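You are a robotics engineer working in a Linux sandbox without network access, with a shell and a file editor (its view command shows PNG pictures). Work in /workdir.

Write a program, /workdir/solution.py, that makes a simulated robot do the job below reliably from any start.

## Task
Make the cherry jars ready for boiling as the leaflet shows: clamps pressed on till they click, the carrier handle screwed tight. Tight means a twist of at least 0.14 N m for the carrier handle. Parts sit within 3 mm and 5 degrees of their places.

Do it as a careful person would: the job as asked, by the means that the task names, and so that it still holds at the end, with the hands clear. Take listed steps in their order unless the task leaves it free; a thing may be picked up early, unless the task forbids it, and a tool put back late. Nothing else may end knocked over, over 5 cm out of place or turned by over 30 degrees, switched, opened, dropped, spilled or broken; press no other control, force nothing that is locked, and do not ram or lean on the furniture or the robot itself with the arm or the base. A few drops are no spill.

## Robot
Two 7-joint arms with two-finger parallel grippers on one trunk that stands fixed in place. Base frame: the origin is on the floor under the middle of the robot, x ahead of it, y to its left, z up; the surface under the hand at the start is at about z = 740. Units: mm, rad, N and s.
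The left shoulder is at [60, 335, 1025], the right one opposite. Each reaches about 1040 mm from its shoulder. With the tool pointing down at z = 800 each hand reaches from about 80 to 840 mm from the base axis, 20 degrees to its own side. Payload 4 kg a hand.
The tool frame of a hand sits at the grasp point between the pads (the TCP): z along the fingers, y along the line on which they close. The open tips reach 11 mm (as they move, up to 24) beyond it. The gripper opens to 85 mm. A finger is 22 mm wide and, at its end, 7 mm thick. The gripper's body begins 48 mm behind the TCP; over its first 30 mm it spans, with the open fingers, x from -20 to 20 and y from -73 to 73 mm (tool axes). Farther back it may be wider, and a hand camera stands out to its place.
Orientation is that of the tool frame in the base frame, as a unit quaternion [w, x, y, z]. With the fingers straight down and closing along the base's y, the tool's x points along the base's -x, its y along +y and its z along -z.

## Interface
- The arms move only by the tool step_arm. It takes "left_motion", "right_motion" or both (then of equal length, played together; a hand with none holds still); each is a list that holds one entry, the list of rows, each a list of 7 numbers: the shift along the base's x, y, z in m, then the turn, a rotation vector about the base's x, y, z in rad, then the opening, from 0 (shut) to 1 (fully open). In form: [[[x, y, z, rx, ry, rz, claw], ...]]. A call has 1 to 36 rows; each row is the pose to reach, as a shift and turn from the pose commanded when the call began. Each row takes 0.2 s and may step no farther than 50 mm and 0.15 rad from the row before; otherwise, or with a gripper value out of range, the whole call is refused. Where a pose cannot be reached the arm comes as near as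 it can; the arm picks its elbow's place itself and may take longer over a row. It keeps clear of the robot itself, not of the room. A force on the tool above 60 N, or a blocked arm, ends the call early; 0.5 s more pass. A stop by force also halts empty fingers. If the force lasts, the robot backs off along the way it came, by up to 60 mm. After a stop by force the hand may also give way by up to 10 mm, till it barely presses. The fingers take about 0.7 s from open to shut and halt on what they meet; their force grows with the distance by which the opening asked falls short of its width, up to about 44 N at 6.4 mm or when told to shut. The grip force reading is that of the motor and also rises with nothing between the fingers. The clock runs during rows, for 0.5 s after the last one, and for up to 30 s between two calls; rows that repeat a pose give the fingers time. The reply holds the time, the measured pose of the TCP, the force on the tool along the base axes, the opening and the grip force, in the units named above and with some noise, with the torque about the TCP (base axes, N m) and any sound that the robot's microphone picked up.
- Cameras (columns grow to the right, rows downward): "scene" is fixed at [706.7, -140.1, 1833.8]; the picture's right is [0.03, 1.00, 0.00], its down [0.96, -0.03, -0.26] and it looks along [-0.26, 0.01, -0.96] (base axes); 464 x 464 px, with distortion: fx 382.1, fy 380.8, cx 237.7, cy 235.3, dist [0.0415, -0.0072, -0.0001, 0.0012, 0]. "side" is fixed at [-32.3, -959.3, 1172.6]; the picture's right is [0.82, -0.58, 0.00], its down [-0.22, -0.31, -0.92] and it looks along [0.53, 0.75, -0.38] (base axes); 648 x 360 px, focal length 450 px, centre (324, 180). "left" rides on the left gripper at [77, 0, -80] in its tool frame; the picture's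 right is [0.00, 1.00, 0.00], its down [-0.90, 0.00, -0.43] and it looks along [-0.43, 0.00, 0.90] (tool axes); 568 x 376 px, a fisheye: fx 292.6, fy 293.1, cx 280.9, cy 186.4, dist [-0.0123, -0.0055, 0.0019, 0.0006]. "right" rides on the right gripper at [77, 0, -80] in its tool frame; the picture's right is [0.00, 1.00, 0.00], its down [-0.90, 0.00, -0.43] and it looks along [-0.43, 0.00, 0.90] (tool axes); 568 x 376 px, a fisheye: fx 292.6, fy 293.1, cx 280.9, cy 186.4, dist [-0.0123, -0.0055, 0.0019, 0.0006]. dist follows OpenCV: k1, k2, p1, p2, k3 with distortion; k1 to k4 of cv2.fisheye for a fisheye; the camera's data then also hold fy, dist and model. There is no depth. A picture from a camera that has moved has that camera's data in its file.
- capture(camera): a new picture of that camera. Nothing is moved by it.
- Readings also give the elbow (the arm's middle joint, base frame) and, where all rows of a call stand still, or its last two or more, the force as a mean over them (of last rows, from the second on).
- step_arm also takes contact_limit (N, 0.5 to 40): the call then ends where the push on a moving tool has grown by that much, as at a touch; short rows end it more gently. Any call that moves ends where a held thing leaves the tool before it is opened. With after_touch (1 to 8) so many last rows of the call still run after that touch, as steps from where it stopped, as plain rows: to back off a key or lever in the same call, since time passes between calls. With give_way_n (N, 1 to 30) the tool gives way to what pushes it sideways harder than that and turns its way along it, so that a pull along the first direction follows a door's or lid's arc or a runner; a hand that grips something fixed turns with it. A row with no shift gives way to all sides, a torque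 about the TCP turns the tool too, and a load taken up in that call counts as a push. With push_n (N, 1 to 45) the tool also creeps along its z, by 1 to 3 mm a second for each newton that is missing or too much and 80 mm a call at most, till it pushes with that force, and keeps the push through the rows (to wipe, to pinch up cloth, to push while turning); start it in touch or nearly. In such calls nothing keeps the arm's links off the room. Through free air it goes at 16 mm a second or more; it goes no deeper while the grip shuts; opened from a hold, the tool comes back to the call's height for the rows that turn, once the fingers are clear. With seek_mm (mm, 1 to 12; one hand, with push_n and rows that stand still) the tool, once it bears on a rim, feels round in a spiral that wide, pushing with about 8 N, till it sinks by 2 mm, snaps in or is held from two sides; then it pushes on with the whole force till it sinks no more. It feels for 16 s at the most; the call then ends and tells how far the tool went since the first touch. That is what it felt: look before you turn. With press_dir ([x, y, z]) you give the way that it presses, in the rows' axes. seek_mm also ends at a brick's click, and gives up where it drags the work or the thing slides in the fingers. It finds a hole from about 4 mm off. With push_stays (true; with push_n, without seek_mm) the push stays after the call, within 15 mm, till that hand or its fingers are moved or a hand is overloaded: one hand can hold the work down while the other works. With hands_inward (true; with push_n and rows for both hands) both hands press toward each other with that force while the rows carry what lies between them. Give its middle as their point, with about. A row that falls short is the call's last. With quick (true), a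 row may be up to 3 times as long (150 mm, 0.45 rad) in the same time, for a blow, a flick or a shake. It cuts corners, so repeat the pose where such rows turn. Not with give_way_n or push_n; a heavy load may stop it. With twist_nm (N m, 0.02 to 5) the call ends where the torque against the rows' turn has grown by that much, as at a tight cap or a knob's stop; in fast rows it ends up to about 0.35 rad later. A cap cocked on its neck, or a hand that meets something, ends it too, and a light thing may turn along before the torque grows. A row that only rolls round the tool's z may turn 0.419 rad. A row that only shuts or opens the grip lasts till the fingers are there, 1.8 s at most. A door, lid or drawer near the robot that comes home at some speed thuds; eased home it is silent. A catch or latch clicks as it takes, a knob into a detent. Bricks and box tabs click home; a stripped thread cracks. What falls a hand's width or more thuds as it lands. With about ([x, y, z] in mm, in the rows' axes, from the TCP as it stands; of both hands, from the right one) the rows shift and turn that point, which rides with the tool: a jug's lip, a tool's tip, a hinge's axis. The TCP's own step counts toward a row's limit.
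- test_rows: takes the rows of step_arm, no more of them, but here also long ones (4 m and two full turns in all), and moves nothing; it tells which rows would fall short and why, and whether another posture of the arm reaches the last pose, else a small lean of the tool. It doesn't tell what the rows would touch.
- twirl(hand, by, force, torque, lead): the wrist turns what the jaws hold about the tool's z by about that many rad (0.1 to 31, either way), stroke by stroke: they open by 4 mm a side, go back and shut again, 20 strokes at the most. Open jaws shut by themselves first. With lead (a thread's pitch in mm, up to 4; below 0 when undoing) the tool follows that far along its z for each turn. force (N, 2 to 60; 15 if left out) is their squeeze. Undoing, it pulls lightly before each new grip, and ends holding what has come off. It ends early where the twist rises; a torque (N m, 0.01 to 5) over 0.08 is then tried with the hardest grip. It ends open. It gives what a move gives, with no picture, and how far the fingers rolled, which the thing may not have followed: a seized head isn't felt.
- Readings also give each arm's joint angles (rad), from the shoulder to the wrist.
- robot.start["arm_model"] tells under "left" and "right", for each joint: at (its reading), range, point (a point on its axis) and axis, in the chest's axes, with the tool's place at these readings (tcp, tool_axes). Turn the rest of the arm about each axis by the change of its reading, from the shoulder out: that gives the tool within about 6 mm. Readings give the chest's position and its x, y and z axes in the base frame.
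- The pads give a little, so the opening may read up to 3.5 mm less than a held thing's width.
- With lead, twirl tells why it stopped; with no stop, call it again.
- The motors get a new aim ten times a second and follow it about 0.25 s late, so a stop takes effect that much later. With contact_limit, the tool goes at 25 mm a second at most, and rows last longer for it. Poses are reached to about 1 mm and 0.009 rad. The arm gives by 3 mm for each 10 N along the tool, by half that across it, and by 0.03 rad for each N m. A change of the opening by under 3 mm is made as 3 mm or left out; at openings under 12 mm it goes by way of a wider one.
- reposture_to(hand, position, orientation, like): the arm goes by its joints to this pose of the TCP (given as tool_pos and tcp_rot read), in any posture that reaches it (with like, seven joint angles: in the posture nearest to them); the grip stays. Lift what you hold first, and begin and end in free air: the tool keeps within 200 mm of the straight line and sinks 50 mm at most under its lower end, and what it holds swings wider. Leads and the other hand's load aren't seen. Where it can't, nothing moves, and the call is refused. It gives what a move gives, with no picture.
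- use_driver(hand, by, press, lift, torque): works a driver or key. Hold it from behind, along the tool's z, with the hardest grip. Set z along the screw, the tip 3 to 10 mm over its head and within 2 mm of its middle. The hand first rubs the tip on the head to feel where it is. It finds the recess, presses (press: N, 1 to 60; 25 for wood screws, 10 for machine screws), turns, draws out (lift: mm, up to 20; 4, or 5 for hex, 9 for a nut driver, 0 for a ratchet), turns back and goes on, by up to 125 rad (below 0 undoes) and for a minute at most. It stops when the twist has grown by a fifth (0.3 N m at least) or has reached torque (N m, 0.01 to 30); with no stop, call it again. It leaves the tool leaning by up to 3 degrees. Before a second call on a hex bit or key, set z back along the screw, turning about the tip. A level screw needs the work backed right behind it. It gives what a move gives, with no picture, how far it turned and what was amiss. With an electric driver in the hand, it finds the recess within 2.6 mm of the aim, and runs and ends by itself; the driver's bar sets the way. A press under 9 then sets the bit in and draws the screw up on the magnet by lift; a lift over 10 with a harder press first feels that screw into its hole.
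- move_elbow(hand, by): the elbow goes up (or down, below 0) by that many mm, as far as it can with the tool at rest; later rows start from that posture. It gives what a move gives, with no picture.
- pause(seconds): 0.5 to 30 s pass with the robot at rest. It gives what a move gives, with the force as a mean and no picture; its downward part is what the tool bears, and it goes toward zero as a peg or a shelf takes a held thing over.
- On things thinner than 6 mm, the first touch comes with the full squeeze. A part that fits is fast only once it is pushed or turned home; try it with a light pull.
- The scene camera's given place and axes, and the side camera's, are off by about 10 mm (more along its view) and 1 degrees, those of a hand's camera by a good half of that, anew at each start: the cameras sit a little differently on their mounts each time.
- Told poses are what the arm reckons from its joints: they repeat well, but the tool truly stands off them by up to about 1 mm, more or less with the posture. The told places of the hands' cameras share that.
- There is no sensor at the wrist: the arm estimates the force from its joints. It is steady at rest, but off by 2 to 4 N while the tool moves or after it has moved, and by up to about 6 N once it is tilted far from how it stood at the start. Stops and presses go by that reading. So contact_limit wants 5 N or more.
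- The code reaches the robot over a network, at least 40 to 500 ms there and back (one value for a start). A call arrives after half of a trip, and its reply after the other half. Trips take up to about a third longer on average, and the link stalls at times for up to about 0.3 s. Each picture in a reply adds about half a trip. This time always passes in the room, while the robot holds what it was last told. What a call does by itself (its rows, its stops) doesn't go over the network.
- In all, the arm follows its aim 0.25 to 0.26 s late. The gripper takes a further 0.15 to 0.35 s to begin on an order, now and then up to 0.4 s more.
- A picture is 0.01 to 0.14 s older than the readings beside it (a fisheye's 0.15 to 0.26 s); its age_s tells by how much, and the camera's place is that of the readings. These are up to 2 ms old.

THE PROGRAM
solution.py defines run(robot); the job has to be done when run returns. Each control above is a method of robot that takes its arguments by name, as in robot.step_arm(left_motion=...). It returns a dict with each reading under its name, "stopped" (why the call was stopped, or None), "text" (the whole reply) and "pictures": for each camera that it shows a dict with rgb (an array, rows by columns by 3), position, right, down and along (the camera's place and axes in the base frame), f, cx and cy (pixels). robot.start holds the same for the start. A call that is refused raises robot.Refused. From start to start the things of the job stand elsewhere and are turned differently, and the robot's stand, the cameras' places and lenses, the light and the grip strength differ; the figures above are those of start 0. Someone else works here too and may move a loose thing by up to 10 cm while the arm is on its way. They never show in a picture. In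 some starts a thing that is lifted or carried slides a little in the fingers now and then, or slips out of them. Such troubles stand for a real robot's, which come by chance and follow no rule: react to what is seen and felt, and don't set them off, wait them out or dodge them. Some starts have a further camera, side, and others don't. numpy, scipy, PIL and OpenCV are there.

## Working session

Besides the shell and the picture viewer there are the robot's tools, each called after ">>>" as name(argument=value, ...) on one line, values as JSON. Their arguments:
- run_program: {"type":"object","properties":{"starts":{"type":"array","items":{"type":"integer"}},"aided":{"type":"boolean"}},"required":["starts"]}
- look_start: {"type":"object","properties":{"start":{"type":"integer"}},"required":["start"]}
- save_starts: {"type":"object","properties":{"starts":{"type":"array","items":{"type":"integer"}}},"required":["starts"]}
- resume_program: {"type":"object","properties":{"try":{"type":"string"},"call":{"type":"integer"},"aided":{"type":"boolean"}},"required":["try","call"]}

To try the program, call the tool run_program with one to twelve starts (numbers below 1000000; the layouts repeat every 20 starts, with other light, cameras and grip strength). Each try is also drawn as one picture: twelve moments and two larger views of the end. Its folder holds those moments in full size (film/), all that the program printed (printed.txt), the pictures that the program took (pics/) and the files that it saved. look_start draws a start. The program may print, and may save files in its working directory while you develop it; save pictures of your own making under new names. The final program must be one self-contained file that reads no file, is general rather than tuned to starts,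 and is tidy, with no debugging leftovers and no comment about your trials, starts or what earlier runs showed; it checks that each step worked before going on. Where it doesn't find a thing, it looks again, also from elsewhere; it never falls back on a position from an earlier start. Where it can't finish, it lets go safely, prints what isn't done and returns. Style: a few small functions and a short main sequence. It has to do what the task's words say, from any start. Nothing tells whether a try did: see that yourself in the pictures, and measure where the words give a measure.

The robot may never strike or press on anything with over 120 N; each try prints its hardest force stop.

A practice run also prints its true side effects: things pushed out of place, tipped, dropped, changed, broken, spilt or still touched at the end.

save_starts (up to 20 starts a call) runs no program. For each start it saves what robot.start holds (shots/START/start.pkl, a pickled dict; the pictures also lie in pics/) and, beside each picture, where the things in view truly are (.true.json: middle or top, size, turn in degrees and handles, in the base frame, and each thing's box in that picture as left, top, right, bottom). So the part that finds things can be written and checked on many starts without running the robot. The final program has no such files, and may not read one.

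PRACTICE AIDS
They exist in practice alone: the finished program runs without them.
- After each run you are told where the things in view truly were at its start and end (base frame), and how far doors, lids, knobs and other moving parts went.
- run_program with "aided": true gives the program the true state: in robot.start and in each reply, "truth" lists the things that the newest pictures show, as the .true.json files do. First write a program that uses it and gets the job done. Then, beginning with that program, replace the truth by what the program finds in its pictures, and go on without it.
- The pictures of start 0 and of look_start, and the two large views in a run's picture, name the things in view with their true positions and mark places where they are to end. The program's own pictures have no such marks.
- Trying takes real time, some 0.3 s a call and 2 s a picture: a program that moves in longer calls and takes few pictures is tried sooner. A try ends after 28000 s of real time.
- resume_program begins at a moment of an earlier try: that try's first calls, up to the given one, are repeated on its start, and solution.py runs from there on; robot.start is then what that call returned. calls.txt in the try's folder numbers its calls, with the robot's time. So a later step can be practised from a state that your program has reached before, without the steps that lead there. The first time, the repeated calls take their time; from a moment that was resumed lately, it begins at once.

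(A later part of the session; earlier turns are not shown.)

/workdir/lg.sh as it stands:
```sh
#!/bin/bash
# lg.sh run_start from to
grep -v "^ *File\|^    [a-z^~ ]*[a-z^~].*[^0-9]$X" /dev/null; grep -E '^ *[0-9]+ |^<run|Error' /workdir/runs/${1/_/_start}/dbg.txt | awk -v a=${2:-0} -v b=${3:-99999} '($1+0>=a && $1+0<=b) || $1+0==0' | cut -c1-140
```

```bash
cd /workdir; cat src/d_kinds.py src/e_bench.py
```

```text
# ------------------------------------------------------------------- parts

@dataclass(eq=False)
class Aspect:
    """How a part looks from its top or from its side."""
    outline: np.ndarray     # of a round part: with the eye toward its +x
    marks: list             # (colour, points): its core, what is round that, and more


@dataclass(eq=False)
class Kind:
    """A kind of part, in its own frame: upright, with the origin in the middle of its foot."""
    name: str
    turns: int              # how many turns about its z axis leave it the same
    solids: list            # (half length, half width, corner radius, bottom, top)
    top: Aspect = None
    side: Aspect = None
    rests: list = field(default_factory=lambda: [shift()])  # how it can lie on the counter, the usual way first
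    grasps: tuple = ()      # (tool pose, width), good for putting it into its place
    makeshifts: tuple = ()  # further grasps, only good for setting it down on the way
    least: float = 0.2      # the least match that counts as seeing it
    sway: float = 0.5       # how far it may turn between the pads when it is taken upright
    slack: float = 0.0      # how far short of a grasp the finger tips may land

    def alike(self, poses):
        """The same poses, in all turns that make no difference."""
        return every(poses, turn("z", np.arange(self.turns) * 360 / self.turns))

    def from_above(self, pose):
        return self.top if upright(pose) or not self.side else self.side

    def core(self, pose):
        """The middle of what tells the part from other things."""
        return apply(pose, self.from_above(pose).marks[0][1]).mean(0)

    def ends(self, pose):
        return apply(pose, [(0, 0, self.solids[0][3]), (0, 0, self.solids[-1][4])])

    def middle(self, pose):
        return self.ends(pose).mean(0)

    def seen_from(self, view, pose):
        """The view, and the outline that the part shows in it."""
        eye = apply(inv(pose), [view.eye])[0]
        over = eye - [0, 0, self.solids[-1][4]]
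        aside = norm(over[:2]) if self.turns == ROUND else abs(over[1])
        aspect = self.top if over[2] > 0.66 * aside or not self.side else self.side
        facing = heading(eye) if self.turns == ROUND else 180 * (self.turns == 2 and eye[1] < 0)
        outline = apply(turn("z", facing), aspect.outline)
        along, sight = outline[:, 1] - outline[:, 0], outline[:, 0] - eye
        return view, outline[abs((along * sight).sum(1)) < 0.93 * norm(along, axis=1) * norm(sight, axis=1)]


@dataclass(eq=False)
class Part:
    kind: Kind
    pose: np.ndarray
    fitted: bool = False
    drawn: bool = False     # a ring that has been drawn out on its rails
    clicked: bool = False   # a clamp that has snapped on

    def sits_at(self, pose):
        off = self.kind.alike(inv(pose) @ self.pose)
        twisted = self.kind.turns < ROUND and abs(heading(off[:, :3, 0])).min() > 5
        return norm(off[0, :3, 3]) < 3 and off[0, 2, 2] > np.cos(np.radians(4)) and not twisted


@dataclass(eq=False)
class Find:
    kind: Kind
    pose: np.ndarray
    score: float
    eye: np.ndarray


def both_sides(*lines):
    return [np.array(line) * [1, side, 1] for line in lines for side in (1, -1)]


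def clamp_profile(out):
    """The clamp's sheet as seen edge on, moved outward by so much."""
    leg = np.array([(34.5 + out, 7, 1), (31.75 + out, 7, 5), (31.75 + out, 7, 24 + out)])
    loop = np.array([(10.3 + out, 7, 25), (10.3 + out, 7, 36.5 + out)])
    return [np.vstack([half, half[::-1] * [-1, 1, 1]]) for half in (leg, loop)]


def clamp_top(end):
    """One half of the clamp as seen from its top."""
    lines = [[(10.8, 6.7, 24.3), (32.4, 6.7, 24.3), (32.4, -6.7, 24.3), (10.8, -6.7, 24.3)],
             [(0, 6.7, 36.7), (10.8, 6.7, 36.7), (10.8, -6.7, 36.7), (0, -6.7, 36.7)],
             [(0, 6.7, 24.3), (10.8, 6.7, 24.3)], [(33, 6.7, 22.3), (33, 6.7, 5), (33.8, 6.7, 1)]]
    return [np.array(line) * [end, 1, 1] for line in lines]


def handle_profile(out):
    """The sides of the handle's shaft and knob, moved outward by so much."""
    return both_sides([(0, 9 + out, 0), (0, 9 + out, 100)], [(0, 16.5 + out, 104), (0, 16.5 + out, 123)])


def across(ys, zs):
    """A grid of points in the plane through a round part's axis that faces the eye."""
    return np.array([(0, y, z) for y in ys for z in zs])


def cylinder(radius, bottom, top):
    return radius, radius, radius, bottom, top


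def grasps(width, tips, yaws=(0,), rolls=(0, 180)):
    """Grasps that put the finger tips at (x, y, z) with a lean, in these turns of the part and of the wrist."""
    tools = [turn("z", yaw) @ shift(*tip) @ pointing(0, lean) @ turn("z", roll)
             for *tip, lean in tips for yaw in yaws for roll in rolls]
    return tuple((tool @ shift(z=-tip_reach(width)), width) for tool in tools)


ROUND = 24
REACH = np.array([(150, -800), (890, 450)])
SUPPORTS = [0, 10, 22, 36, 50, 64, 78, 92]
FINGERS = strokes(*both_sides([(10.6, 49.6, -26), (10.6, 49.6, 8), (10.6, 44.4, 8), (10.6, 44.4, -26)],
                              [(6.4, 42.4, 10.2), (-8.2, 42.4, 10.2)], [(-10.2, 42.4, 8), (-10.2, 42.4, -26)]),
                  length=2)
HOLES = every(turn("z", [30, 150, 270]), turn("z", [0, 9, -9, 0, 18, -18]) @ shift([45, 65, 65, 87, 87, 87], 0, 10))
HOLE = strokes(arc(4.15, 0))
THERMOMETER_SIDE = [arc(8.7, 97.4, -80, 80), arc(8, 49, -80, 80),
                    *both_sides([(0, 9, 56), (0, 9, 100)], [(0, 3.7, 5), (0, 3.7, 35)])]

CARRIER = Kind(
    "carrier", 3, [cylinder(105, 0, 10), cylinder(96, 10, 28)],
    Aspect(apply(HOLES, HOLE.reshape(-1, 3)).reshape(-1, 2, 3),
           [("grey", np.vstack([spots(100, 10, 12), spots(20, 10, 4)])), ("wood", spots(118, 10, 16)),
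            ("pit", HOLES[:, :3, 3])]),
    least=0.3)
JAR = Kind(
    "jar", ROUND, [cylinder(30, 0, 83)],
    Aspect(strokes(arc(30, 75.3), arc(21.5, 71), arc(26.5, 0, -60, 60)),
           [("red", np.vstack([spots(19, 71, 8), spots(8, 71, 3)])), ("wood", spots(38, 75, 12))]),
    Aspect(strokes(*both_sides([(0, 23, 6), (0, 23, 66)], [(0, 27, 2), (0, 27, 68)], [(0, 22, 78), (0, 22, 82)],
                               arc(30, 76, 50, 90)),
                   arc(22, 2, -80, 80), arc(22, 70, -80, 80), arc(22, 83, -80, 80)),
           [("cherry", across([-17, 0, 17], [10, 28, 46, 64])),
            ("wood", np.vstack([across([-36, 36], [5, 28, 52, 75]), across([-12, 12], [-16, 98])])),
            ("other", across([-17, -9, 9, 17], [75, 80]))]),
    [shift(), shift(z=28.7) @ turn("y", -87.6) @ shift(z=-41)],
    grasps(59, [(0, 0, 56, 0), (4.9, 0, 56.6, 15), (9.5, 0, 58.5, 30)]),
    grasps(54, [(-7.8, 0, 33, -45), (-11, 0, 38, -70), (-12, 0, 40, -88), (-11, 0, 42, -110)]))
RING = Kind(
    "ring", 1, [cylinder(29, 0, 2)],
    Aspect(strokes(arc(29.2, 1, 12, 348), arc(23.3, 1), [(30, 5, 1), (38.2, 5, 1), (38.2, -5, 1), (30, -5, 1)]),
           [("red", spots(26, 1, 12)), ("wood", spots(55, -10, 12)), ("red", [(32, 0, 1), (35, 2, 1), (35, -2, 1)]),
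            ("wood", spots(14, 0, 6))]),
    rests=[shift(z=22), shift()],
    grasps=grasps(10, [(42, 0, -8, 0), (44, 0, -8, 12), (46.5, 0, -7, 24), (42.5, 0, -7, -12)], rolls=[0]),
    makeshifts=grasps(8, [(0, 26, -6, 0)], range(-45, 226, 45)),
    sway=3, slack=12)
LID = Kind(
    "lid", ROUND, [cylinder(29, 0, 11)],
    Aspect(strokes(arc(27.5, 11, 90, 270), arc(27, 11, -60, 60), arc(28.75, 0, -90, 90)),
           [("green", np.vstack([spots(25, 8, 12), spots(10, 11, 3)])), ("wood", spots(37, 6, 12))]),
    grasps=grasps(58, [(0, 0, 2.1, 0), (0, 0, 3.8, 12)]))
CLAMP = Kind(
    "clamp", 2, [(36, 7, 0, 0, 25), (11, 7, 0, 24, 37)],
    Aspect(strokes(*clamp_top(1), *clamp_top(-1)),
           [("grey", spots(4, 36.7, 6)), ("wood", [(x, y, 24.3) for x in (-42, -25, 25, 42) for y in (-16, 16)]),
            ("grey", [(x, y, 24.3) for x in (-28, -18, 18, 28) for y in (-3, 3)])]),
    Aspect(strokes(*clamp_profile(1), *clamp_profile(-1)),
           [("glint", [(0, 7, 24)]), ("wood", spots(22, 0, 12)[:, [0, 2, 1]] * [2, 1, 1.4] + [0, -7, 24]),
            ("glint", strokes(*clamp_profile(0), length=8).mean(1))]),
    [shift(y=24, z=7) @ turn("x", 90), shift()],
    grasps(22, [(0, 0, 25.5, 0), (1, 0, 27, 15)], [-90]),
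    grasps(22, [(-2.3, 0, 30.8, 45), (1.5, 0, 38.3, 70), (5.3, 0, 38.8, 90), (1.5, 0, 43.3, 110)], [-90])
    + grasps(14.5, [(5.3, 0, 30, 90)], [-90], (90, 270)) + grasps(14.5, [(1.5, 0, 30, 90)], [-110, -70], (90, 270)))
HANDLE = Kind(
    "handle", ROUND, [cylinder(9, 0, 104), cylinder(16.5, 104, 128)],
    Aspect(strokes(arc(14, 128), arc(7.1, 128), arc(16.2, 104, -80, 80), *both_sides([(0, 9, 0), (0, 9, 50)]),
                   arc(9, 0, -90, 90)),
           [("dark", np.vstack([spots(14, 118, 8), spots(3, 128, 3)])), ("wood", spots(30, 116, 12))]),
    Aspect(strokes(*handle_profile(0), arc(9, 0, -90, 90), arc(16.5, 104, -90, 90), arc(14, 128, -90, 90)),
           [("dark", spots(11, 0, 8)[:, [2, 0, 1]] + [0, 0, 116]),
            ("wood", spots(30, 0, 12)[:, [2, 0, 1]] + [0, 0, 116]), ("grey", across([0], range(6, 100, 12))),
            ("other", strokes(*handle_profile(-2), length=12).mean(1)),
            ("wood", strokes(*handle_profile(3), length=12).mean(1))]),
    [shift(z=17.5) @ turn("y", -85.7) @ shift(z=-116), shift()],
    grasps(33, [(0, 0, 107, 0)], rolls=[0]),
    grasps(33, [(-7.8, 0, 108.1, -45)]) + grasps(18, [(-7.5, 0, z, -86) for z in (12, 70)])
    + grasps(33, [(-7, 0, 113, -86)], [-22, 22]))
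THERMOMETER = Kind(
    "thermometer", ROUND, [cylinder(4, 0, 49), cylinder(9, 49, 106)],
    Aspect(strokes(arc(6.3, 106), arc(8.7, 103.3, 90, 270), *THERMOMETER_SIDE),
           [("red", spots(6, 103, 6)), ("wood", spots(17, 100, 12)), ("other", across([0], [56, 66]))]),
    Aspect(strokes(arc(6.3, 106, -80, 80), *THERMOMETER_SIDE),
           [("red", across([-5, 5], [98, 103])), ("wood", across([-15, 15], [60, 80, 100])),
            ("other", across([-3, 3], [58, 72, 86]))]),
    [shift(z=5), shift(z=9) @ turn("y", -90) @ shift(z=-100)],
    grasps(18, [(0, 0, 76, 0), (4, 0, 76, 15), (1, 0, 76, -45)]),
    grasps(18, [(-3, 0, 74, -70), (-7, 0, 74, -90)]) + grasps(8, [(-3, 0, 25, -90)]))
BLOCK = Kind(
    "block", 1, [(65, 30, 0, 0, 35)],
    Aspect(strokes(arc(10.25, 35) + [35, 0, 0],
                   [(65, 30, 35), (-65, 30, 35), (-65, -30, 35), (65, -30, 35), (65, 30, 35)]),
           [("pit", spots(7, 35, 6) + [35, 0, 0]), ("wood", spots(16, 35, 12) + [35, 0, 0]),
            ("other", [(-40, 0, 35), (-40, 0, 70)])]),
    rests=[shift(-35)])
RAILS = Kind("rails", 1, [(42, 45, 0, -22, 0)])
NEEDED = [CARRIER, BLOCK, HANDLE] + 3 * [JAR, RING, LID, CLAMP]


def upright(pose):
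    return pose[2, 2] > 0.7


def inside(place, area):
    return (area[0] < place[:2]).all() and (place[:2] < area[1]).all()


def clearance(points, parts):
    """Each point's distance from the nearest of these parts."""
    nearest = np.full(points.shape[:-1], 999.0)
    for part in parts:
        x, y, z = np.moveaxis(apply(inv(part.pose), points), -1, 0)
        for length, width, corner, bottom, top in part.kind.solids:
            aside = np.hypot(np.maximum(abs(x) - length + corner, 0), np.maximum(abs(y) - width + corner, 0)) - corner
            nearest = np.minimum(nearest, np.hypot(np.maximum(aside, 0), z - np.clip(z, bottom, top)))
    return nearest


def likeness(views, marks, poses):
    """For each pose, how well the colours there agree with the marks."""
    shares = [view.share(colour, poses, points) for colour, points in marks for view in views]
    return np.prod(shares, axis=0) ** (1 / len(shares))


def locate(views, kind, guess, leeway=3.0, tilt=0.0):
    """The pose of a part near the guess, and how well its outline matches; without tilt it rests as guessed."""
    aspect = kind.from_above(guess)
    turning = leeway * (kind.turns < ROUND or not upright(guess))
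    pivot = shift(*apply(guess, aspect.outline.mean((0, 1))[None])[0])
    sights = [kind.seen_from(view, guess) for view in views]
    return fit(sights, guess, [leeway, leeway, tilt / 2, tilt, tilt, turning], pivot, aspect.marks[2:])


def sighting(views, kind, guess, leeway):
    """Like locate, but the colour of the part's core counts in the score."""
    pose, match = locate(views, kind, guess, leeway)
    return pose, match * (1 + likeness(views, kind.from_above(guess).marks[:1], pose)[0]) / 2


def search(views, kind, rest, middle, radius):
    """The parts of this kind, resting like this, that the views may show near this place."""
    steps, marks = np.arange(-radius, radius + 1, 3.0), kind.from_above(rest).marks
    grid = shift(middle[0] + steps[:, None], middle[1] + steps, TABLE).reshape(-1, 4, 4)
    core, around = (likeness(views, [(colour, apply(rest, points))], grid) for colour, points in marks[:2])
    likely = np.argsort(-core * around)[:min(800, 1 + np.sum((core > 0.55) & (around > 0.4)))]
    poses = every(grid[likely], turn("z", np.arange(0, 360 / kind.turns if upright(rest) else 360, 4)) @ rest)
    alike = likeness(views, marks, poses)
    poses, found = poses[np.argsort(-alike)[:min(3000, np.sum(alike > 0.55))]], []
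    if len(poses):
        promise = likeness(views, marks, poses) + 0.5 * views[0].match(kind.from_above(rest).outline, poses, 2)
        poses = poses[np.argsort(-promise)]
    while len(poses) and len(found) < 7:
        pose, match = locate(views, kind, poses[0])
        found.append(Find(kind, pose, match * likeness(views, marks, poses[0])[0] ** 3, views[0].eye))
        reversed_ = poses[:, :3, 2] @ poses[0, :3, 2] < -0.9
        poses = poses[reversed_ | (gap(poses @ inv(rest), poses[0] @ inv(rest)) > 30)]
    return found


def triangulate(views, kind, middle, known, area):
    """The pose of a part near this place as two views show it, also where other parts prop it up."""
    for view in views:
        view.colours["wood"] = np.maximum(view.colours["wood"], 0.75)
    fellows = [kind.core(part.pose) for part in known if part.kind is kind]
    finds = [(find, support) for support in SUPPORTS for rest in kind.rests
             for find in search(views, kind, shift(z=support) @ rest, middle, 180)
             if inside(kind.core(find.pose), area) and all(norm(kind.core(find.pose) - core) > 25 for core in fellows)]
    options = []
    for find, support in sorted(finds, key=lambda pair: -pair[0].score)[:6]:
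        tilted = locate(views, kind, locate(views, kind, find.pose, 4, 12)[0], 2, 4)
        for (pose, match), propped in ((locate(views, kind, find.pose), support > 0), (tilted, True)):
            score = match * likeness(views, kind.from_above(pose).marks, pose)[0]
            room = clearance(np.linspace(*kind.ends(pose), 5), known).min()
            if score > 0.27 and (room < 35 or not propped):
                options.append((score * (0.85 if pose is tilted[0] else 1) * (0.85 if room < 8 else 1), pose))
    if not options:
        raise Lost(f"the {kind.name} is not near where it was")
    return max(options, key=lambda option: option[0])[1]


def pick_out(finds, wanted, known, area, least=0.15):
    """The wanted parts among the finds: the best attested first, and none in line with a known part."""
    def attested(find):
        others = [f for f in finds if f.kind is find.kind and norm(f.eye - find.eye) > 50]
        return find.score + 0.9 * max([f.score for f in others if gap(f.pose, find.pose) < 12], default=0)

    parts, wanted = [], list(wanted)
    for find in sorted(finds, key=attested, reverse=True):
        core = find.kind.core(find.pose)
        behind = find.eye + (core - find.eye) * (find.eye[2] - TABLE) / (find.eye[2] - core[2])
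        sight = np.linspace(find.eye, behind, 100)
        free = clearance(sight, [p for p in known + parts if p.kind is not BLOCK]).min() > 3
        if find.kind in wanted and attested(find) > least and free and inside(core, area):
            parts.append(Part(find.kind, find.pose))
            wanted.remove(find.kind)
    return parts


# ---------------------------------------------------------------- planning

SPARE = 17.0            # how much wider than a part the fingers open
HOVER = 50.0            # how far over a grasp the hand stops to look
REGRASP = 6.0           # the cost of setting a part down on the way


@dataclass
class Seat:
    """A place for a part: its pose on a base part, and how deep it goes in."""
    base: Part
    offset: np.ndarray
    depth: float

    @property
    def pose(self):
        return self.base.pose @ self.offset


def effort(arm, tools, width, obstacles):
    """How awkward or cramped it is for the hand to stand at these poses; infinite where it cannot."""
    cost = np.maximum(arm.strain(tools), arm.strain(shift(z=HOVER) @ tools)) + 2 * np.hypot(*tools[:, :2, 2].T)
    cost += np.where(tools[:, 2, 2] > -0.65, np.inf, 4 * abs(tools[:, 2, 1]))
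    for pose in arm.blocked:
        cost += 7 * ((abs(tools - pose)[:, :3, :3].max((1, 2)) < 0.3) & (gap(tools, pose) < 20))
    open_to = np.isfinite(cost)
    centres, radii = hand_balls(width + SPARE)
    centres = apply(tools[open_to], centres)
    room = (clearance(centres, obstacles) - radii).min(1)
    room[(centres[..., 2] - radii).min(1) < TABLE - 1] = 0
    rearmost = (centres[..., 0] + radii - 0.5 * (centres[..., 2] - TABLE)).max(1)
    toward_leaflet = np.maximum(rearmost - np.maximum(tools[open_to, 0, 3] + 30, 670), 0)
    cost[open_to] += np.where(room < 2, np.inf, np.maximum(14 - room, 0) / 3) + toward_leaflet / 8
    return cost


def holds(arm, kind, poses, obstacles):
    """By pose and grasp: the least effort of holding the part there, and the part's turn that gives it."""
    if len(poses) == 1:
        below = kind.core(poses[0]) - np.outer(np.arange(0, 100, 5), [0, 0, 1])
        obstacles = [part for part in obstacles if clearance(below, [part]).min() > 0]
    turned = (kind.alike(poses) if upright(poses[0]) or len(poses) == 1 else poses).reshape(len(poses), -1, 4, 4)
    costs = [effort(arm, every(turned, grasp @ shift(z=-kind.slack)), width, obstacles)
             for grasp, width in kind.grasps + kind.makeshifts]
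    costs = np.stack(costs, -1).reshape(len(poses), -1, len(costs))
    return costs.min(1), turned[np.arange(len(poses))[:, None], costs.argmin(1)]


def finishing(arm, kind, pose, obstacles):
    """Like holds, for a part's final place, where makeshifts will not do."""
    costs, turned = holds(arm, kind, pose[None], obstacles)
    costs[:, len(kind.grasps):] = np.inf
    return costs, turned


def stopovers(kind, others):
    """Sets of poses in which the part could be set down on the free middle of the counter."""
    front = min(part.pose[0, 3] for part in others)
    places = shift(np.arange(front + 45, front + 310, 33)[:, None], np.arange(-450, 200, 35), TABLE).reshape(-1, 4, 4)
    places = places[clearance(places[:, :3, 3] + [0, 0, 8], others) > (80 if kind is HANDLE else 55)]
    turned = every(places, turn("z", np.arange(0, 360, 30)))
    lying = [turned @ shift(*-kind.middle(rest)[:2]) @ rest for rest in kind.rests if not upright(rest)]
    return lying if kind is THERMOMETER else lying + [turned if kind.turns < ROUND else places]


def next_carry(arms, part, goal, stops, others):
    """The first carry on the easiest way to the goal: arm, grasp, the part's turn for it, and where it goes."""
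    kind, grips = part.kind, part.kind.grasps + part.kind.makeshifts
    rows = [[holds(arm, kind, poses, others) for arm in arms] for poses in [part.pose[None]] + stops if len(poses)]
    last = finishing(arms[0], kind, goal, others)
    rows.append([last] + (len(arms) - 1) * [(last[0] + np.inf, last[1])])
    costs, poses = (np.vstack([np.hstack([cell[i] for cell in row]) for row in rows]) for i in (0, 1))
    costs += (gap(poses, part.pose) + gap(poses, goal)) / 800
    left = np.append(np.full(len(costs) - 1, np.inf), 0)
    for _ in range(3):
        onward = (costs + left[:, None])[1:].min(0)
        left[:-1] = (costs + onward).min(1)[:-1] + REGRASP
    hold = (costs[0] + onward).argmin()
    if np.isinf(left[0]):
        raise Setback(f"there is no way to take the {kind.name} to its place")
    stop = 1 + (costs[:, hold] + left)[1:].argmin()
    return arms[hold // len(grips)], grips[hold % len(grips)], poses[0, hold], poses[stop, hold]
```

```bash
cd /workdir; cat src/f_job.py
```

```text
# ----------------------------------------------------------------- the job

LOOKOUTS = {"left": [(440, 190), (590, 160), (500, -60)],
            "right": [(400, -560), (650, -550), (440, -330), (670, -280), (480, -40)]}
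FEELERS = [(0, 0, 0), *spots(1.1, 0, 5), *spots(2.3, 0, 7)]


@dataclass
class Load:
    """A part in a hand: how it is held, and where it came from."""
    part: Part
    grasp: np.ndarray
    width: float
    origin: np.ndarray

    def hang(self, tool):
        """How far below the TCP the part reaches at most, with the tool at this pose."""
        pose = tool @ inv(self.grasp)
        return tool[2, 3] - self.part.kind.ends(pose)[:, 2].min() + (10 if upright(pose) else 30)


class Bench:
    """The two arms and what is known of the parts."""

    def __init__(self, robot):
        self.robot, self.parts, self.area = robot, [], REACH
        self.right, self.left = self.arms = Arm(robot, "right"), Arm(robot, "left")

    def the(self, kind):
        return next(part for part in self.parts if part.kind is kind)

    def without(self, part):
        """All parts but this one and what is fitted to it."""
        return [p for p in self.parts if p is not part and not (p.fitted and part and part.kind is CARRIER)]

    def headroom(self, arm, goal):
        """The height that clears all parts on the hand's way to the goal."""
        way = np.linspace(arm.pose[:2, 3], goal[:2, 3], 20)
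        tops = [part.kind.ends(part.pose)[:, 2].max() for part in self.without(arm.load and arm.load.part)
                if norm(way - part.pose[:2, 3], axis=1).min() < 180]
        return max(tops + [TABLE + 40]) + 25

    def go(self, arm, goal, opening=None, hang=30.0):
        """Park the other arm and travel to the goal, so high that what hangs below the hand clears all parts."""
        for other in self.arms:
            if other is not arm and gap(other.pose, other.rest) > 20:
                other.park(self.headroom(other, other.rest) + 50)
        arm.travel(goal, self.headroom(arm, goal) + hang, opening)

    def view_of(self, arms, part, offset, yaw):
        """Bring one of these hands to where its camera looks down on the part, and take a picture."""
        yaws, leans = (a.ravel() for a in np.meshgrid(np.arange(0, 360, 10), np.arange(-30, 41, 10)))
        tools = shift(*part.pose[:3, 3]) @ pointing(yaws, leans) @ shift(*offset)
        costs = np.array([effort(arm, tools, 70, self.parts) + abs(wrap(yaws - yaw)) / 30 for arm in arms])
        if np.isinf(costs).all():
            raise Lost(f"the {part.kind.name} is out of sight")
        arm = arms[costs.min(1).argmin()]
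        self.go(arm, tools[costs.min(0).argmin()], FULL_OPENING, 60)
        return View(arm)

    def survey(self, wanted, known, rests):
        """Look the counter over with both hands until the wanted parts are found, in so many of their rests."""
        finds = []
        for aside, height, least in ((0, 1030, 0.45), (45, 1000, 0.3), (-45, 1000, 0.15)):
            for arm in (self.left, self.right):
                for x, y in LOOKOUTS[arm.side]:
                    lookout = shift(x - abs(aside), y + aside, height) @ pointing(90 * arm.sign, -10)
                    self.go(arm, lookout, FULL_OPENING, 150)
                    if not arm.aligned:
                        self.align_camera(arm)
                    view = View(arm)
                    finds += [find for kind in set(wanted) for rest in kind.rests[:rests]
                              for find in search([view], kind, rest, view.eye, 330)]
            parts = pick_out(finds, wanted, known, self.area, least)
            if len(parts) == len(wanted):
                return parts
        raise Setback("not all parts can be found")

    def take_stock(self):
        self.parts = self.survey(NEEDED, [], 1)
        self.parts += [Part(RAILS, part.pose) for part in self.parts if part.kind is RING]
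        self.parts.append(Part(THERMOMETER, self.the(BLOCK).pose @ shift(-40, 0, 5)))
        places = np.array([part.pose[:2, 3] for part in self.parts])
        self.area = np.array([places.min(0) - [50, 110], np.minimum(places.max(0) + 130, REACH[1])])

    def align_camera(self, arm):
        """Find how the camera sits on its mount from where it sees the fingers."""
        view = View(arm, fingers=True)
        seen, match = fit([(view, FINGERS)], view.tool, [6, 6, 6, 0, 0, 0], view.tool, doubt=0)
        if match > 0.45:
            arm.mount, arm.aligned = inv(view.told) @ view.tool @ inv(seen) @ view.told, True

    def sight_holes(self, carrier, offset, yaw):
        """A view of the carrier, the holes that are clear in it, and their pixels."""
        view = self.view_of([self.right], carrier, offset, yaw)
        self.look(view, carrier, 5)
        fits = [fit([(view, HOLE)], hole, [1, 1, 0, 0, 0, 0], hole) for hole in carrier.pose @ HOLES]
        holes, matches = map(np.array, zip(*fits))
        return view, HOLES[matches > 0.55, :3, 3], np.array(view.pixels(shift(), holes[matches > 0.55, :3, 3]))

    def calibrate(self):
        """Refine the right camera's mount and the carrier's pose from its holes, seen from all round."""
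        arm, carrier = self.right, self.the(CARRIER)
        sights = [self.sight_holes(carrier, offset, yaw) for offset, yaw in
                  (((-10, 100, -150), -60), ((60, 0, -210), -130), ((-10, -100, -150), -220), ((0, 0, -130), -300))]
        mount, pose, lens = arm.mount, carrier.pose, inv(sights[0][0].tool) @ sights[0][0].told

        def misses(change):
            arm.mount = inv(lens) @ nudge(change[:6]) @ lens @ mount
            carrier.pose = pose @ shift(*change[6:8]) @ turn("z", change[8])
            pixels = [(view.pixels(carrier.pose, holes) - seen).ravel() for view, holes, seen in sights]
            return np.concatenate(pixels + [5 * change[:3]])

        best = least_squares(misses, np.zeros(9), loss="soft_l1", f_scale=0.5).x
        if sum(len(holes) for _, holes, _ in sights) < 20 or np.percentile(abs(misses(best)), 85) > 0.7:
            arm.mount, carrier.pose = mount, pose
            raise Setback("the views of the carrier do not agree")

    def look(self, view, part, leeway=3.0):
        """Bring the part's pose up to date from a view; what is fitted to the carrier goes with it."""
        kind, core = part.kind, part.kind.core(part.pose)
        pose, score = sighting([view], kind, part.pose, leeway)
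        if kind is not CARRIER or score < 0.2:
            finds = search([view], kind, shift(*-core[:2], -TABLE) @ part.pose, core, 160)
            for found in pick_out(finds, [kind], self.without(part), self.area):
                alike = kind.alike(found.pose) if upright(found.pose) else found.pose[None]
                elsewhere, better = sighting([view], kind, alike[(alike[:, :3, 0] @ pose[:3, 0]).argmax()], leeway)
                if better > 1.15 * score:
                    pose, score = elsewhere, better
        if score > kind.least:
            for other in self.parts:
                if kind is CARRIER and other.fitted:
                    other.pose = pose @ inv(part.pose) @ other.pose
            part.pose = pose
        elif kind is not CARRIER:
            raise Lost(f"the {kind.name} is not where it was")

    def inspect(self, part, lead, yaw):
        """Find the part from two places over the lead."""
        first = self.view_of(self.arms, lead, (0, -50, -190), yaw)
        if part.kind is CARRIER:
            return self.look(first, part)
        second = self.view_of([first.arm], lead, (0, 50, -190), yaw)
        part.pose = triangulate([first, second], part.kind, lead.pose[:2, 3], self.without(part), self.area)

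    def find_again(self, part, attempt):
        """Look for a part where it was last; failing that, and at every third attempt, all over the counter."""
        if attempt % 3:
            with suppress(Lost):
                return self.inspect(part, part, 90 + 70 * attempt)
        self.inspect(part, self.survey([part.kind], self.without(part), 2)[0], 90 + 70 * attempt)

    def draw_out(self, ring, grasp):
        """Hook a ring with shut fingers and slide it along its rails till its tab is past their ends."""
        arm = self.right
        hook = shift(z=-4) @ pointing(0, np.degrees(np.arcsin(grasp[0, 2])) / 2) @ shift(z=-tip_reach(0))
        arm.move(ring.pose @ shift(z=20) @ hook, opening=0)
        if not arm.move(ring.pose @ hook, step=5, contact_limit=6):
            arm.move(ring.pose @ shift(26) @ hook, ring.pose @ shift(23) @ hook, step=4)
            ring.pose = ring.pose @ shift(14)
        ring.drawn = True
        arm.lift(30)

    def grip(self, arm, part, grasp, width):
        """Lower the fingers round the part, as far as what it lies on lets them, and shut them."""
        tool = part.pose @ grasp
        touched = arm.move(tool @ shift(z=-15), tool, step=5, contact_limit=7)
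        short = max((inv(arm.pose) @ tool)[2, 3], 0) if touched else 0
        if short > part.kind.slack + 3:
            arm.blocked.append(tool)
            raise Setback(f"the fingers met something on their way to the {part.kind.name}")
        arm.move(opening=0)
        if abs(arm.width - width) > 4:
            raise Setback(f"the fingers did not close on the {part.kind.name}")
        arm.load = Load(part, grasp @ shift(z=-short), width, part.pose)

    def take(self, arm, part, grasp, width):
        """Grip the part; False if it turns out to lie elsewhere, which calls for a new plan."""
        planned = part.pose
        self.go(arm, shift(z=HOVER) @ part.pose @ grasp, width + SPARE)
        self.look(View(arm), part)
        if gap(part.pose, planned) > 10 or part.pose[:3, 2] @ planned[:3, 2] < 0.97:
            return False
        if part.kind is RING and not part.drawn:
            self.draw_out(part, grasp)
            return False
        planned = part.pose
        arm.move(shift(z=32) @ part.pose @ grasp)
        self.look(View(arm), part, 1.5)
        if gap(part.pose, planned) > 3:
            return False
        self.grip(arm, part, grasp, width)
        return True

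    def carry(self, arm, seat):
        """Carry the load to over the seat; returns the tool's pose in the part's frame, as seen there."""
        part, grasp = arm.load.part, arm.load.grasp
        goal = seat.pose @ grasp
        hang = max(arm.load.hang(tool) for tool in (arm.aim, goal))
        rise = max(self.headroom(arm, goal) + hang - goal[2, 3], seat.depth + 20)
        self.go(arm, shift(z=rise) @ goal, hang=hang)
        view = View(arm)
        guess, sway = view.tool @ inv(grasp), part.kind.sway if upright(arm.load.origin) else 2
        held, _ = fit([part.kind.seen_from(view, guess)], guess, [2, 0.7, 3, 0.7, sway, 0.7], view.tool, doubt=0.015)
        return inv(held) @ view.tool

    def set_down(self, arm, seat):
        """Carry the load to the seat and lower it in, feeling round if it catches on a rim."""
        part, grasp = arm.load.part, self.carry(arm, seat)
        if seat.base.kind:
            arm.move(shift(z=seat.depth + 20) @ seat.pose @ grasp)
            self.look(View(arm), self.the(CARRIER), 1.5)
        for feeler in FEELERS:
            tool = shift(*feeler) @ seat.pose @ grasp
            arm.move(shift(z=seat.depth + 4) @ tool)
            arm.move(shift(z=-seat.depth / 4) @ tool, step=2.5, contact_limit=5)
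            if arm.pose[2, 3] - tool[2, 3] < seat.depth / 2:
                part.pose = seat.pose
                return
            arm.move(shift(z=seat.depth + 4) @ tool)
        raise Setback(f"the {part.kind.name} does not go into its place")

    def release(self, arm):
        width, arm.load = arm.width, None
        arm.move(opening=min(width + SPARE, FULL_OPENING))
        arm.lift(HOVER)

    def let_go(self):
        """Put back what a hand still holds, note where a part left a hand, and get the hands clear."""
        for arm in self.arms:
            load = arm.load
            if load and abs(arm.width - load.width) < 4 and "left the tool" not in arm.stopped:
                with suppress(Setback):
                    self.set_down(arm, Seat(Part(None, load.origin), shift(), 30))
            if load:
                load.part.pose = shift(*(arm.pose @ inv(load.grasp) - load.part.pose)[:2, 3]) @ load.part.pose
            if gap(arm.pose, arm.rest) > 20:
                self.release(arm)

    def bring(self, part, seat):
        """Take the part to its seat, setting it down on the way as needed; ends with it still held."""
        for _ in range(12):
            others = self.without(part)
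            arm, grasp, part.pose, pose = next_carry(self.arms, part, seat.pose, stopovers(part.kind, others), others)
            if not self.take(arm, part, *grasp):
                continue
            if part.kind is HANDLE and gap(part.pose, seat.pose) < 4:
                return
            if gap(pose, seat.pose) < 1:
                return self.set_down(arm, replace(seat, offset=inv(seat.base.pose) @ pose))
            self.set_down(arm, Seat(Part(None, pose), shift(), 14 + part.kind.slack))
            self.release(arm)
        raise Setback(f"the {part.kind.name} did not get to its place")

    def press_home(self, arm):
        """Push the held clamp down until it clicks."""
        clamp = arm.load.part
        arm.sounds.clear()
        arm.lift(-40, step=2.5, contact_limit=36)
        arm.move(arm.pose)
        self.release(arm)
        clamp.clicked = "snap" in "".join(arm.sounds[-1:])
        if not clamp.clicked:
            raise Setback("the clamp did not click")

    def screw_tight(self, arm):
        """Turn the held handle on its stud till it is tight."""
        arm.load = None
        for _ in range(5):
            arm.call(self.robot.twirl, hand=arm.side, by=12, force=25, torque=0.2, lead=1.25)
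            if "torque asked" in arm.stopped:
                return self.release(arm)
        raise Setback("the handle did not come tight")

    def check(self, part, seat):
        """See that the part, now let go, sits in its seat."""
        view, kind = View(self.right), part.kind
        self.look(view, self.the(CARRIER), 1.5)
        spread = [2, 2, 2, 3, 3, 2] if kind is RING else [2, 2, 0, 0, 0, 2 * (kind is CLAMP)]
        part.pose, match = fit([kind.seen_from(view, seat.pose)], seat.pose, spread, seat.pose)
        if match < kind.least or not part.sits_at(seat.pose):
            raise Setback(f"the {kind.name} does not sit in its place")

    def install(self, part, seat):
        """Bring the part to its seat unless it is there, fasten it and check it."""
        fasten = {CLAMP: self.press_home, HANDLE: self.screw_tight}.get(part.kind)
        if part.clicked or part.sits_at(seat.pose) and not fasten:
            self.view_of([self.right], part, (0, 0, -110), 180)
        else:
            self.bring(part, seat)
            (fasten or self.release)(self.right)
        self.check(part, seat)
        part.fitted = True

    def persist(self, part, step, *details):
        """Do a step on a part; after a setback let go, find the part again and begin the step anew."""
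        for attempt in range(8):
            try:
                if attempt:
                    self.let_go()
                    self.find_again(part, attempt)
                return step(*details)
            except Setback as setback:
                print(f"Setback: {setback}.")
        raise Setback(f"nothing helped with the {part.kind.name}")


def assembly(carrier, jars):
    """The leaflet's steps, as (kind, seat); jars are the jars in the three cups."""
    for angle in (90, 210, 330):
        yield JAR, Seat(carrier, turn("z", angle) @ shift(64, 0, 10) @ turn("z", -angle), 18)
    for jar, tab in zip(jars, (90, -90, -90)):
        yield RING, Seat(jar, shift(z=76) @ turn("z", tab), 7)
    for jar in jars:
        yield LID, Seat(jar, shift(z=78), 6)
    for jar in jars:
        yield CLAMP, Seat(jar, shift(z=68), 22)
    yield HANDLE, Seat(carrier, shift(z=14), 14)
    yield THERMOMETER, Seat(carrier, shift(z=90), 52)


def handiest_turn(arm, carrier):
    """Of the carrier's three like turns, the one in which the hand reaches all seats most easily."""
    def cost(pose):
        base, jars, total = Part(CARRIER, pose), [], 0
        for kind, seat in assembly(base, jars):
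            total += min(finishing(arm, kind, seat.pose, [])[0].min(), 100)
            if kind is JAR:
                jars.append(Part(JAR, seat.pose))
        return total

    return min(CARRIER.alike(carrier.pose), key=cost)


def do_job(bench):
    bench.take_stock()
    carrier, jars = bench.the(CARRIER), []
    bench.persist(carrier, bench.calibrate)
    carrier.pose = handiest_turn(bench.right, carrier)
    for kind, seat in assembly(carrier, jars):
        part = min((p for p in bench.parts if p.kind is kind and not p.fitted), key=lambda p: gap(p.pose, seat.pose))
        bench.persist(part, bench.install, part, seat)
        if kind is JAR:
            jars.append(part)
    bench.right.lift(40)


def run(robot):
    bench = Bench(robot)
    try:
        do_job(bench)
        print("The jars are ready for boiling.")
    except Setback as setback:
        with suppress(Setback):
            bench.let_go()
        left = [part.kind.name for part in bench.parts if part.kind.grasps and not part.fitted]
        print(f"Given up: {setback}. Not in place: {', '.join(left) or 'everything'}.")
```

```bash
cd /workdir; ls runs/025_start75 runs/025_start75/film | head -200 | tr '\n' ' '; cat show.py t32.py t33.py; ./lg.sh 025_75 540 760
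```

```text
runs/025_start75: calls.txt dbg.txt film film.png fits.pkl joints.txt pics printed.txt solution.py tri.pkl v001.pkl v002.pkl v003.pkl v004.pkl v005.pkl v006.pkl v007.pkl v008.pkl v009.pkl v010.pkl v011.pkl v012.pkl v013.pkl v014.pkl v015.pkl v016.pkl v017.pkl v018.pkl v019.pkl v020.pkl v021.pkl v022.pkl v023.pkl v024.pkl v025.pkl v026.pkl v027.pkl v028.pkl v029.pkl v030.pkl v031.pkl v032.pkl v033.pkl v034.pkl v035.pkl v036.pkl v037.pkl v038.pkl v039.pkl v040.pkl v041.pkl v042.pkl v043.pkl v044.pkl v045.pkl v046.pkl v047.pkl v048.pkl v049.pkl v050.pkl v051.pkl v052.pkl v053.pkl v054.pkl v055.pkl v056.pkl v057.pkl v058.pkl v059.pkl v060.pkl v061.pkl v062.pkl v063.pkl v064.pkl v065.pkl v066.pkl v067.pkl v068.pkl v069.pkl v070.pkl v071.pkl v072.pkl v073.pkl v074.pkl v075.pkl v076.pkl v077.pkl v078.pkl v079.pkl v080.pkl v081.pkl v082.pkl v083.pkl v084.pkl v085.pkl v086.pkl v087.pkl v088.pkl v089.pkl v090.pkl v091.pkl v092.pkl v093.pkl v094.pkl v095.pkl v096.pkl v097.pkl v098.pkl v099.pkl v100.pkl v101.pkl v102.pkl v103.pkl v104.pkl v105.pkl v106.pkl v107.pkl v108.pkl v109.pkl v110.pkl v111.pkl v112.pkl v113.pkl v114.pkl v115.pkl v116.pkl v117.pkl v118.pkl v119.pkl v120.pkl v121.pkl v122.pkl v123.pkl v124.pkl v125.pkl v126.pkl v127.pkl v128.pkl v129.pkl v130.pkl v131.pkl v132.pkl v133.pkl v134.pkl v135.pkl v136.pkl v137.pkl v138.pkl v139.pkl v140.pkl v141.pkl v142.pkl v143.pkl v144.pkl v145.pkl v146.pkl v147.pkl v148.pkl v149.pkl v150.pkl v151.pkl v152.pkl v153.pkl v154.pkl v155.pkl v156.pkl v157.pkl v158.pkl v159.pkl v160.pkl v161.pkl v162.pkl v163.pkl v164.pkl v165.pkl v166.pkl v167.pkl v168.pkl v169.pkl v170.pkl v171.pkl v172.pkl  runs/025_start75/film: 00_0s.png 01_37s.png 02_86s.png 03_125s.png 04_178s.png 05_284s.png 06_392s.png 07_601s.png 08_705s.png 09_823s.png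 10_1017s.png 11_1145s.png from dev import *
import sys
def load(run,n):
    l=pickle.load(open(f'/workdir/runs/{run}/v{n:03d}.pkl','rb')); l['pic']['rgb']=cv2.imdecode(l['pic']['rgb'],1)
    v=mkview(l,l['mount'],l['width']); v.l=l; v.n=n; return v
def fits(run):
    out=[]; f=open(f'/workdir/runs/{run}/fits.pkl','rb')
    try:
        while 1: out.append(pickle.load(f))
    except EOFError: return out
def picture(run,n,F=None,sc=1.0):
    v=load(run,n); im=cv2.resize(v.rgb,None,fx=sc,fy=sc); t=f'{run[4:]} v{n}'
    for f in F or fits(run):
        if f['n']==n:
            u,w=v.pixels(f['pose'],f['outline'].mean(1)); t+=' %s %.2f'%(f['kind'],f['match'])
            for a,b in zip(u,w): cv2.circle(im,(int(round((a+.5)*sc-.5)),int(round((b+.5)*sc-.5))),0 if sc<1.3 else 1,(0,255,255),-1)
    return label(im,t)
if __name__=='__main__':
    ims=[]
    for a in sys.argv[1:]:
        run,ns=a.split(':'); run=run.replace('_','_start')
        ims+=[picture(run,int(n)) for n in ns.split(',')]
    sheet(ims,3)
from show import *
ims=[]
run=sys.argv[1].replace('_','_start'); c=np.array(eval(sys.argv[2]),float)
for n in sys.argv[3:]:
    v=load(run,int(n)); u,w=v.pixels(shift(),c[None]); r=int(292*52/norm(v.eye-c))
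    im=cv2.getRectSubPix(v.rgb,(2*r,2*r),(float(u[0]),float(w[0]))); ims.append(label(cv2.resize(im,(330,330),interpolation=cv2.INTER_CUBIC),n))
sheet(ims,5)
from show import *
ims=[]
for a in sys.argv[1:]:
    run,ns=a.split(':'); run=run.replace('_','_start'); F=fits(run)
    for n in ns.split(','):
        v=load(run,int(n))
        for f in F:
            if f['n']==int(n) and f['kind']!='carrier':
                ims.append(label(draw(v,f['outline'],f['pose'],85,2.2),'%s %s %.2f'%(run[9:],n,f['match'])))
sheet(ims,4)
   0 survey   
 541   v81 carry clamp (567.8 -235.7 889.0 y-159 t0) m0.34 d [-0.8 -0.3  1. ] [-0.1 -0.2  0.1]
 542   v82 look carrier (526.7 -287.3 740.0 y-159 t0) m0.73 d [ 0.1 -0.4  0. ] [0.  0.  0.1]
 546    ! right (568.2 -238.6 867.1 y-69 t0) w22.1 [-1.  1.  2.] row 13 (right hand): touch
 546   -> None (568.2 -238.6 867.1 y-69 t0) w22.1
 546 press_home right
 549    ! right (568.0 -238.7 865.3 y-69 t1) w22.1 [-2.  1.  3.] row 10 (right hand): touch heard: snap
 553   v83 look carrier (526.6 -286.9 740.0 y-159 t0) m0.71 d [-0.   0.4  0. ] [ 0.   0.  -0.1]
 553   v83 check clamp (568.1 -238.6 818.0 y-159 t0) m0.57 d [0.1 1.6 0. ] [0.  0.  0.2]
 553 install clamp(385.5 235.4 747.0 y-121 t90) seat(463.7 -277.3 818.0 y-159 t0)
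 553 take left clamp(385.5 235.4 747.0 y-121 t90)  
 569   v84 look clamp (380.4 236.5 747.0 y-122 t90) m0.55 d [-5.4  1.3  0. ] [ 0.  -0.  -0.9]
 571   v85 look clamp (380.2 237.0 747.0 y-122 t90) m0.62 d [-0.   0.3  0. ] [-0.  -0.   0.5]
 575   -> True (355.3 196.1 765.9 y-121 t45) w22.1
 575 set_down left seat(517.7 -100.0 740.0 y-30 t0)
 576    ! left (354.6 196.8 904.2 y-121 t45) w0.0 [ 0. -1.  1.] row 4 (left hand): the held thing left the tool
 576 SETBACK the left hand was stopped in row 4 (left hand): the held thing left the tool; the commanded pose is now the measured one
 576 let_go
 579 find_again clamp(379.3 237.4 747.0 y-122 t90) 
 589 SETBACK the clamp is not near where it was
 589 survey   
 606    unwind left [ 43.  35.  11.  61. -15.  79.  58.]
 613    unwound [-21.  10. -24. 133.   6.  39.  83.]
 634    clamp (367.8 144.7 740.0 y117 t0)
 648 SETBACK the clamp is not near where it was
 648 let_go
 653 find_again clamp(379.3 237.4 747.0 y-122 t90) 
 662 SETBACK the clamp is not near where it was
 662 survey   
 681    unwind left [ 30.  36. -15.  61.   1.  78.  48.]
 687    unwound [-20.  10. -22. 133.   6.  39.  83.]
 707    clamp (371.4 144.6 740.0 y116 t0)
 724   v108,109 tri clamp (372.6 148.5 740.0 y116 t0) m0.34
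 724 install clamp(372.6 148.5 740.0 y116 t0) seat(463.7 -277.3 818.0 y-159 t0)
 724 take left clamp(372.6 148.5 740.0 y116 t0)  
 744   v110 look clamp (364.2 141.9 740.0 y116 t0) m0.36 d [-8.4 -6.6  0. ] [0.  0.  0.2]
 744   -> False (372.1 148.1 839.1 y-154 t0) w39.2
 744 take left clamp(364.2 141.9 740.0 y116 t0)  
 748   v111 look clamp (363.8 141.7 740.0 y117 t0) m0.38 d [-0.4 -0.2  0. ] [0.  0.  0.6]
 750   v112 look clamp (363.3 141.5 740.0 y116 t0) m0.32 d [-0.5 -0.2  0. ] [ 0.   0.  -0.5]
 754 SETBACK the fingers did not close on the clamp
 754 let_go
 756 find_again clamp(363.3 141.5 740.0 y116 t0) 
 756 survey   
```

```bash
cd /workdir; OMP_NUM_THREADS=1 python t32.py 025_75 369,144,756 86 87 96 97 108 109 110 111 112 121 122 123 124 137 138
```

```text
(no output)
```

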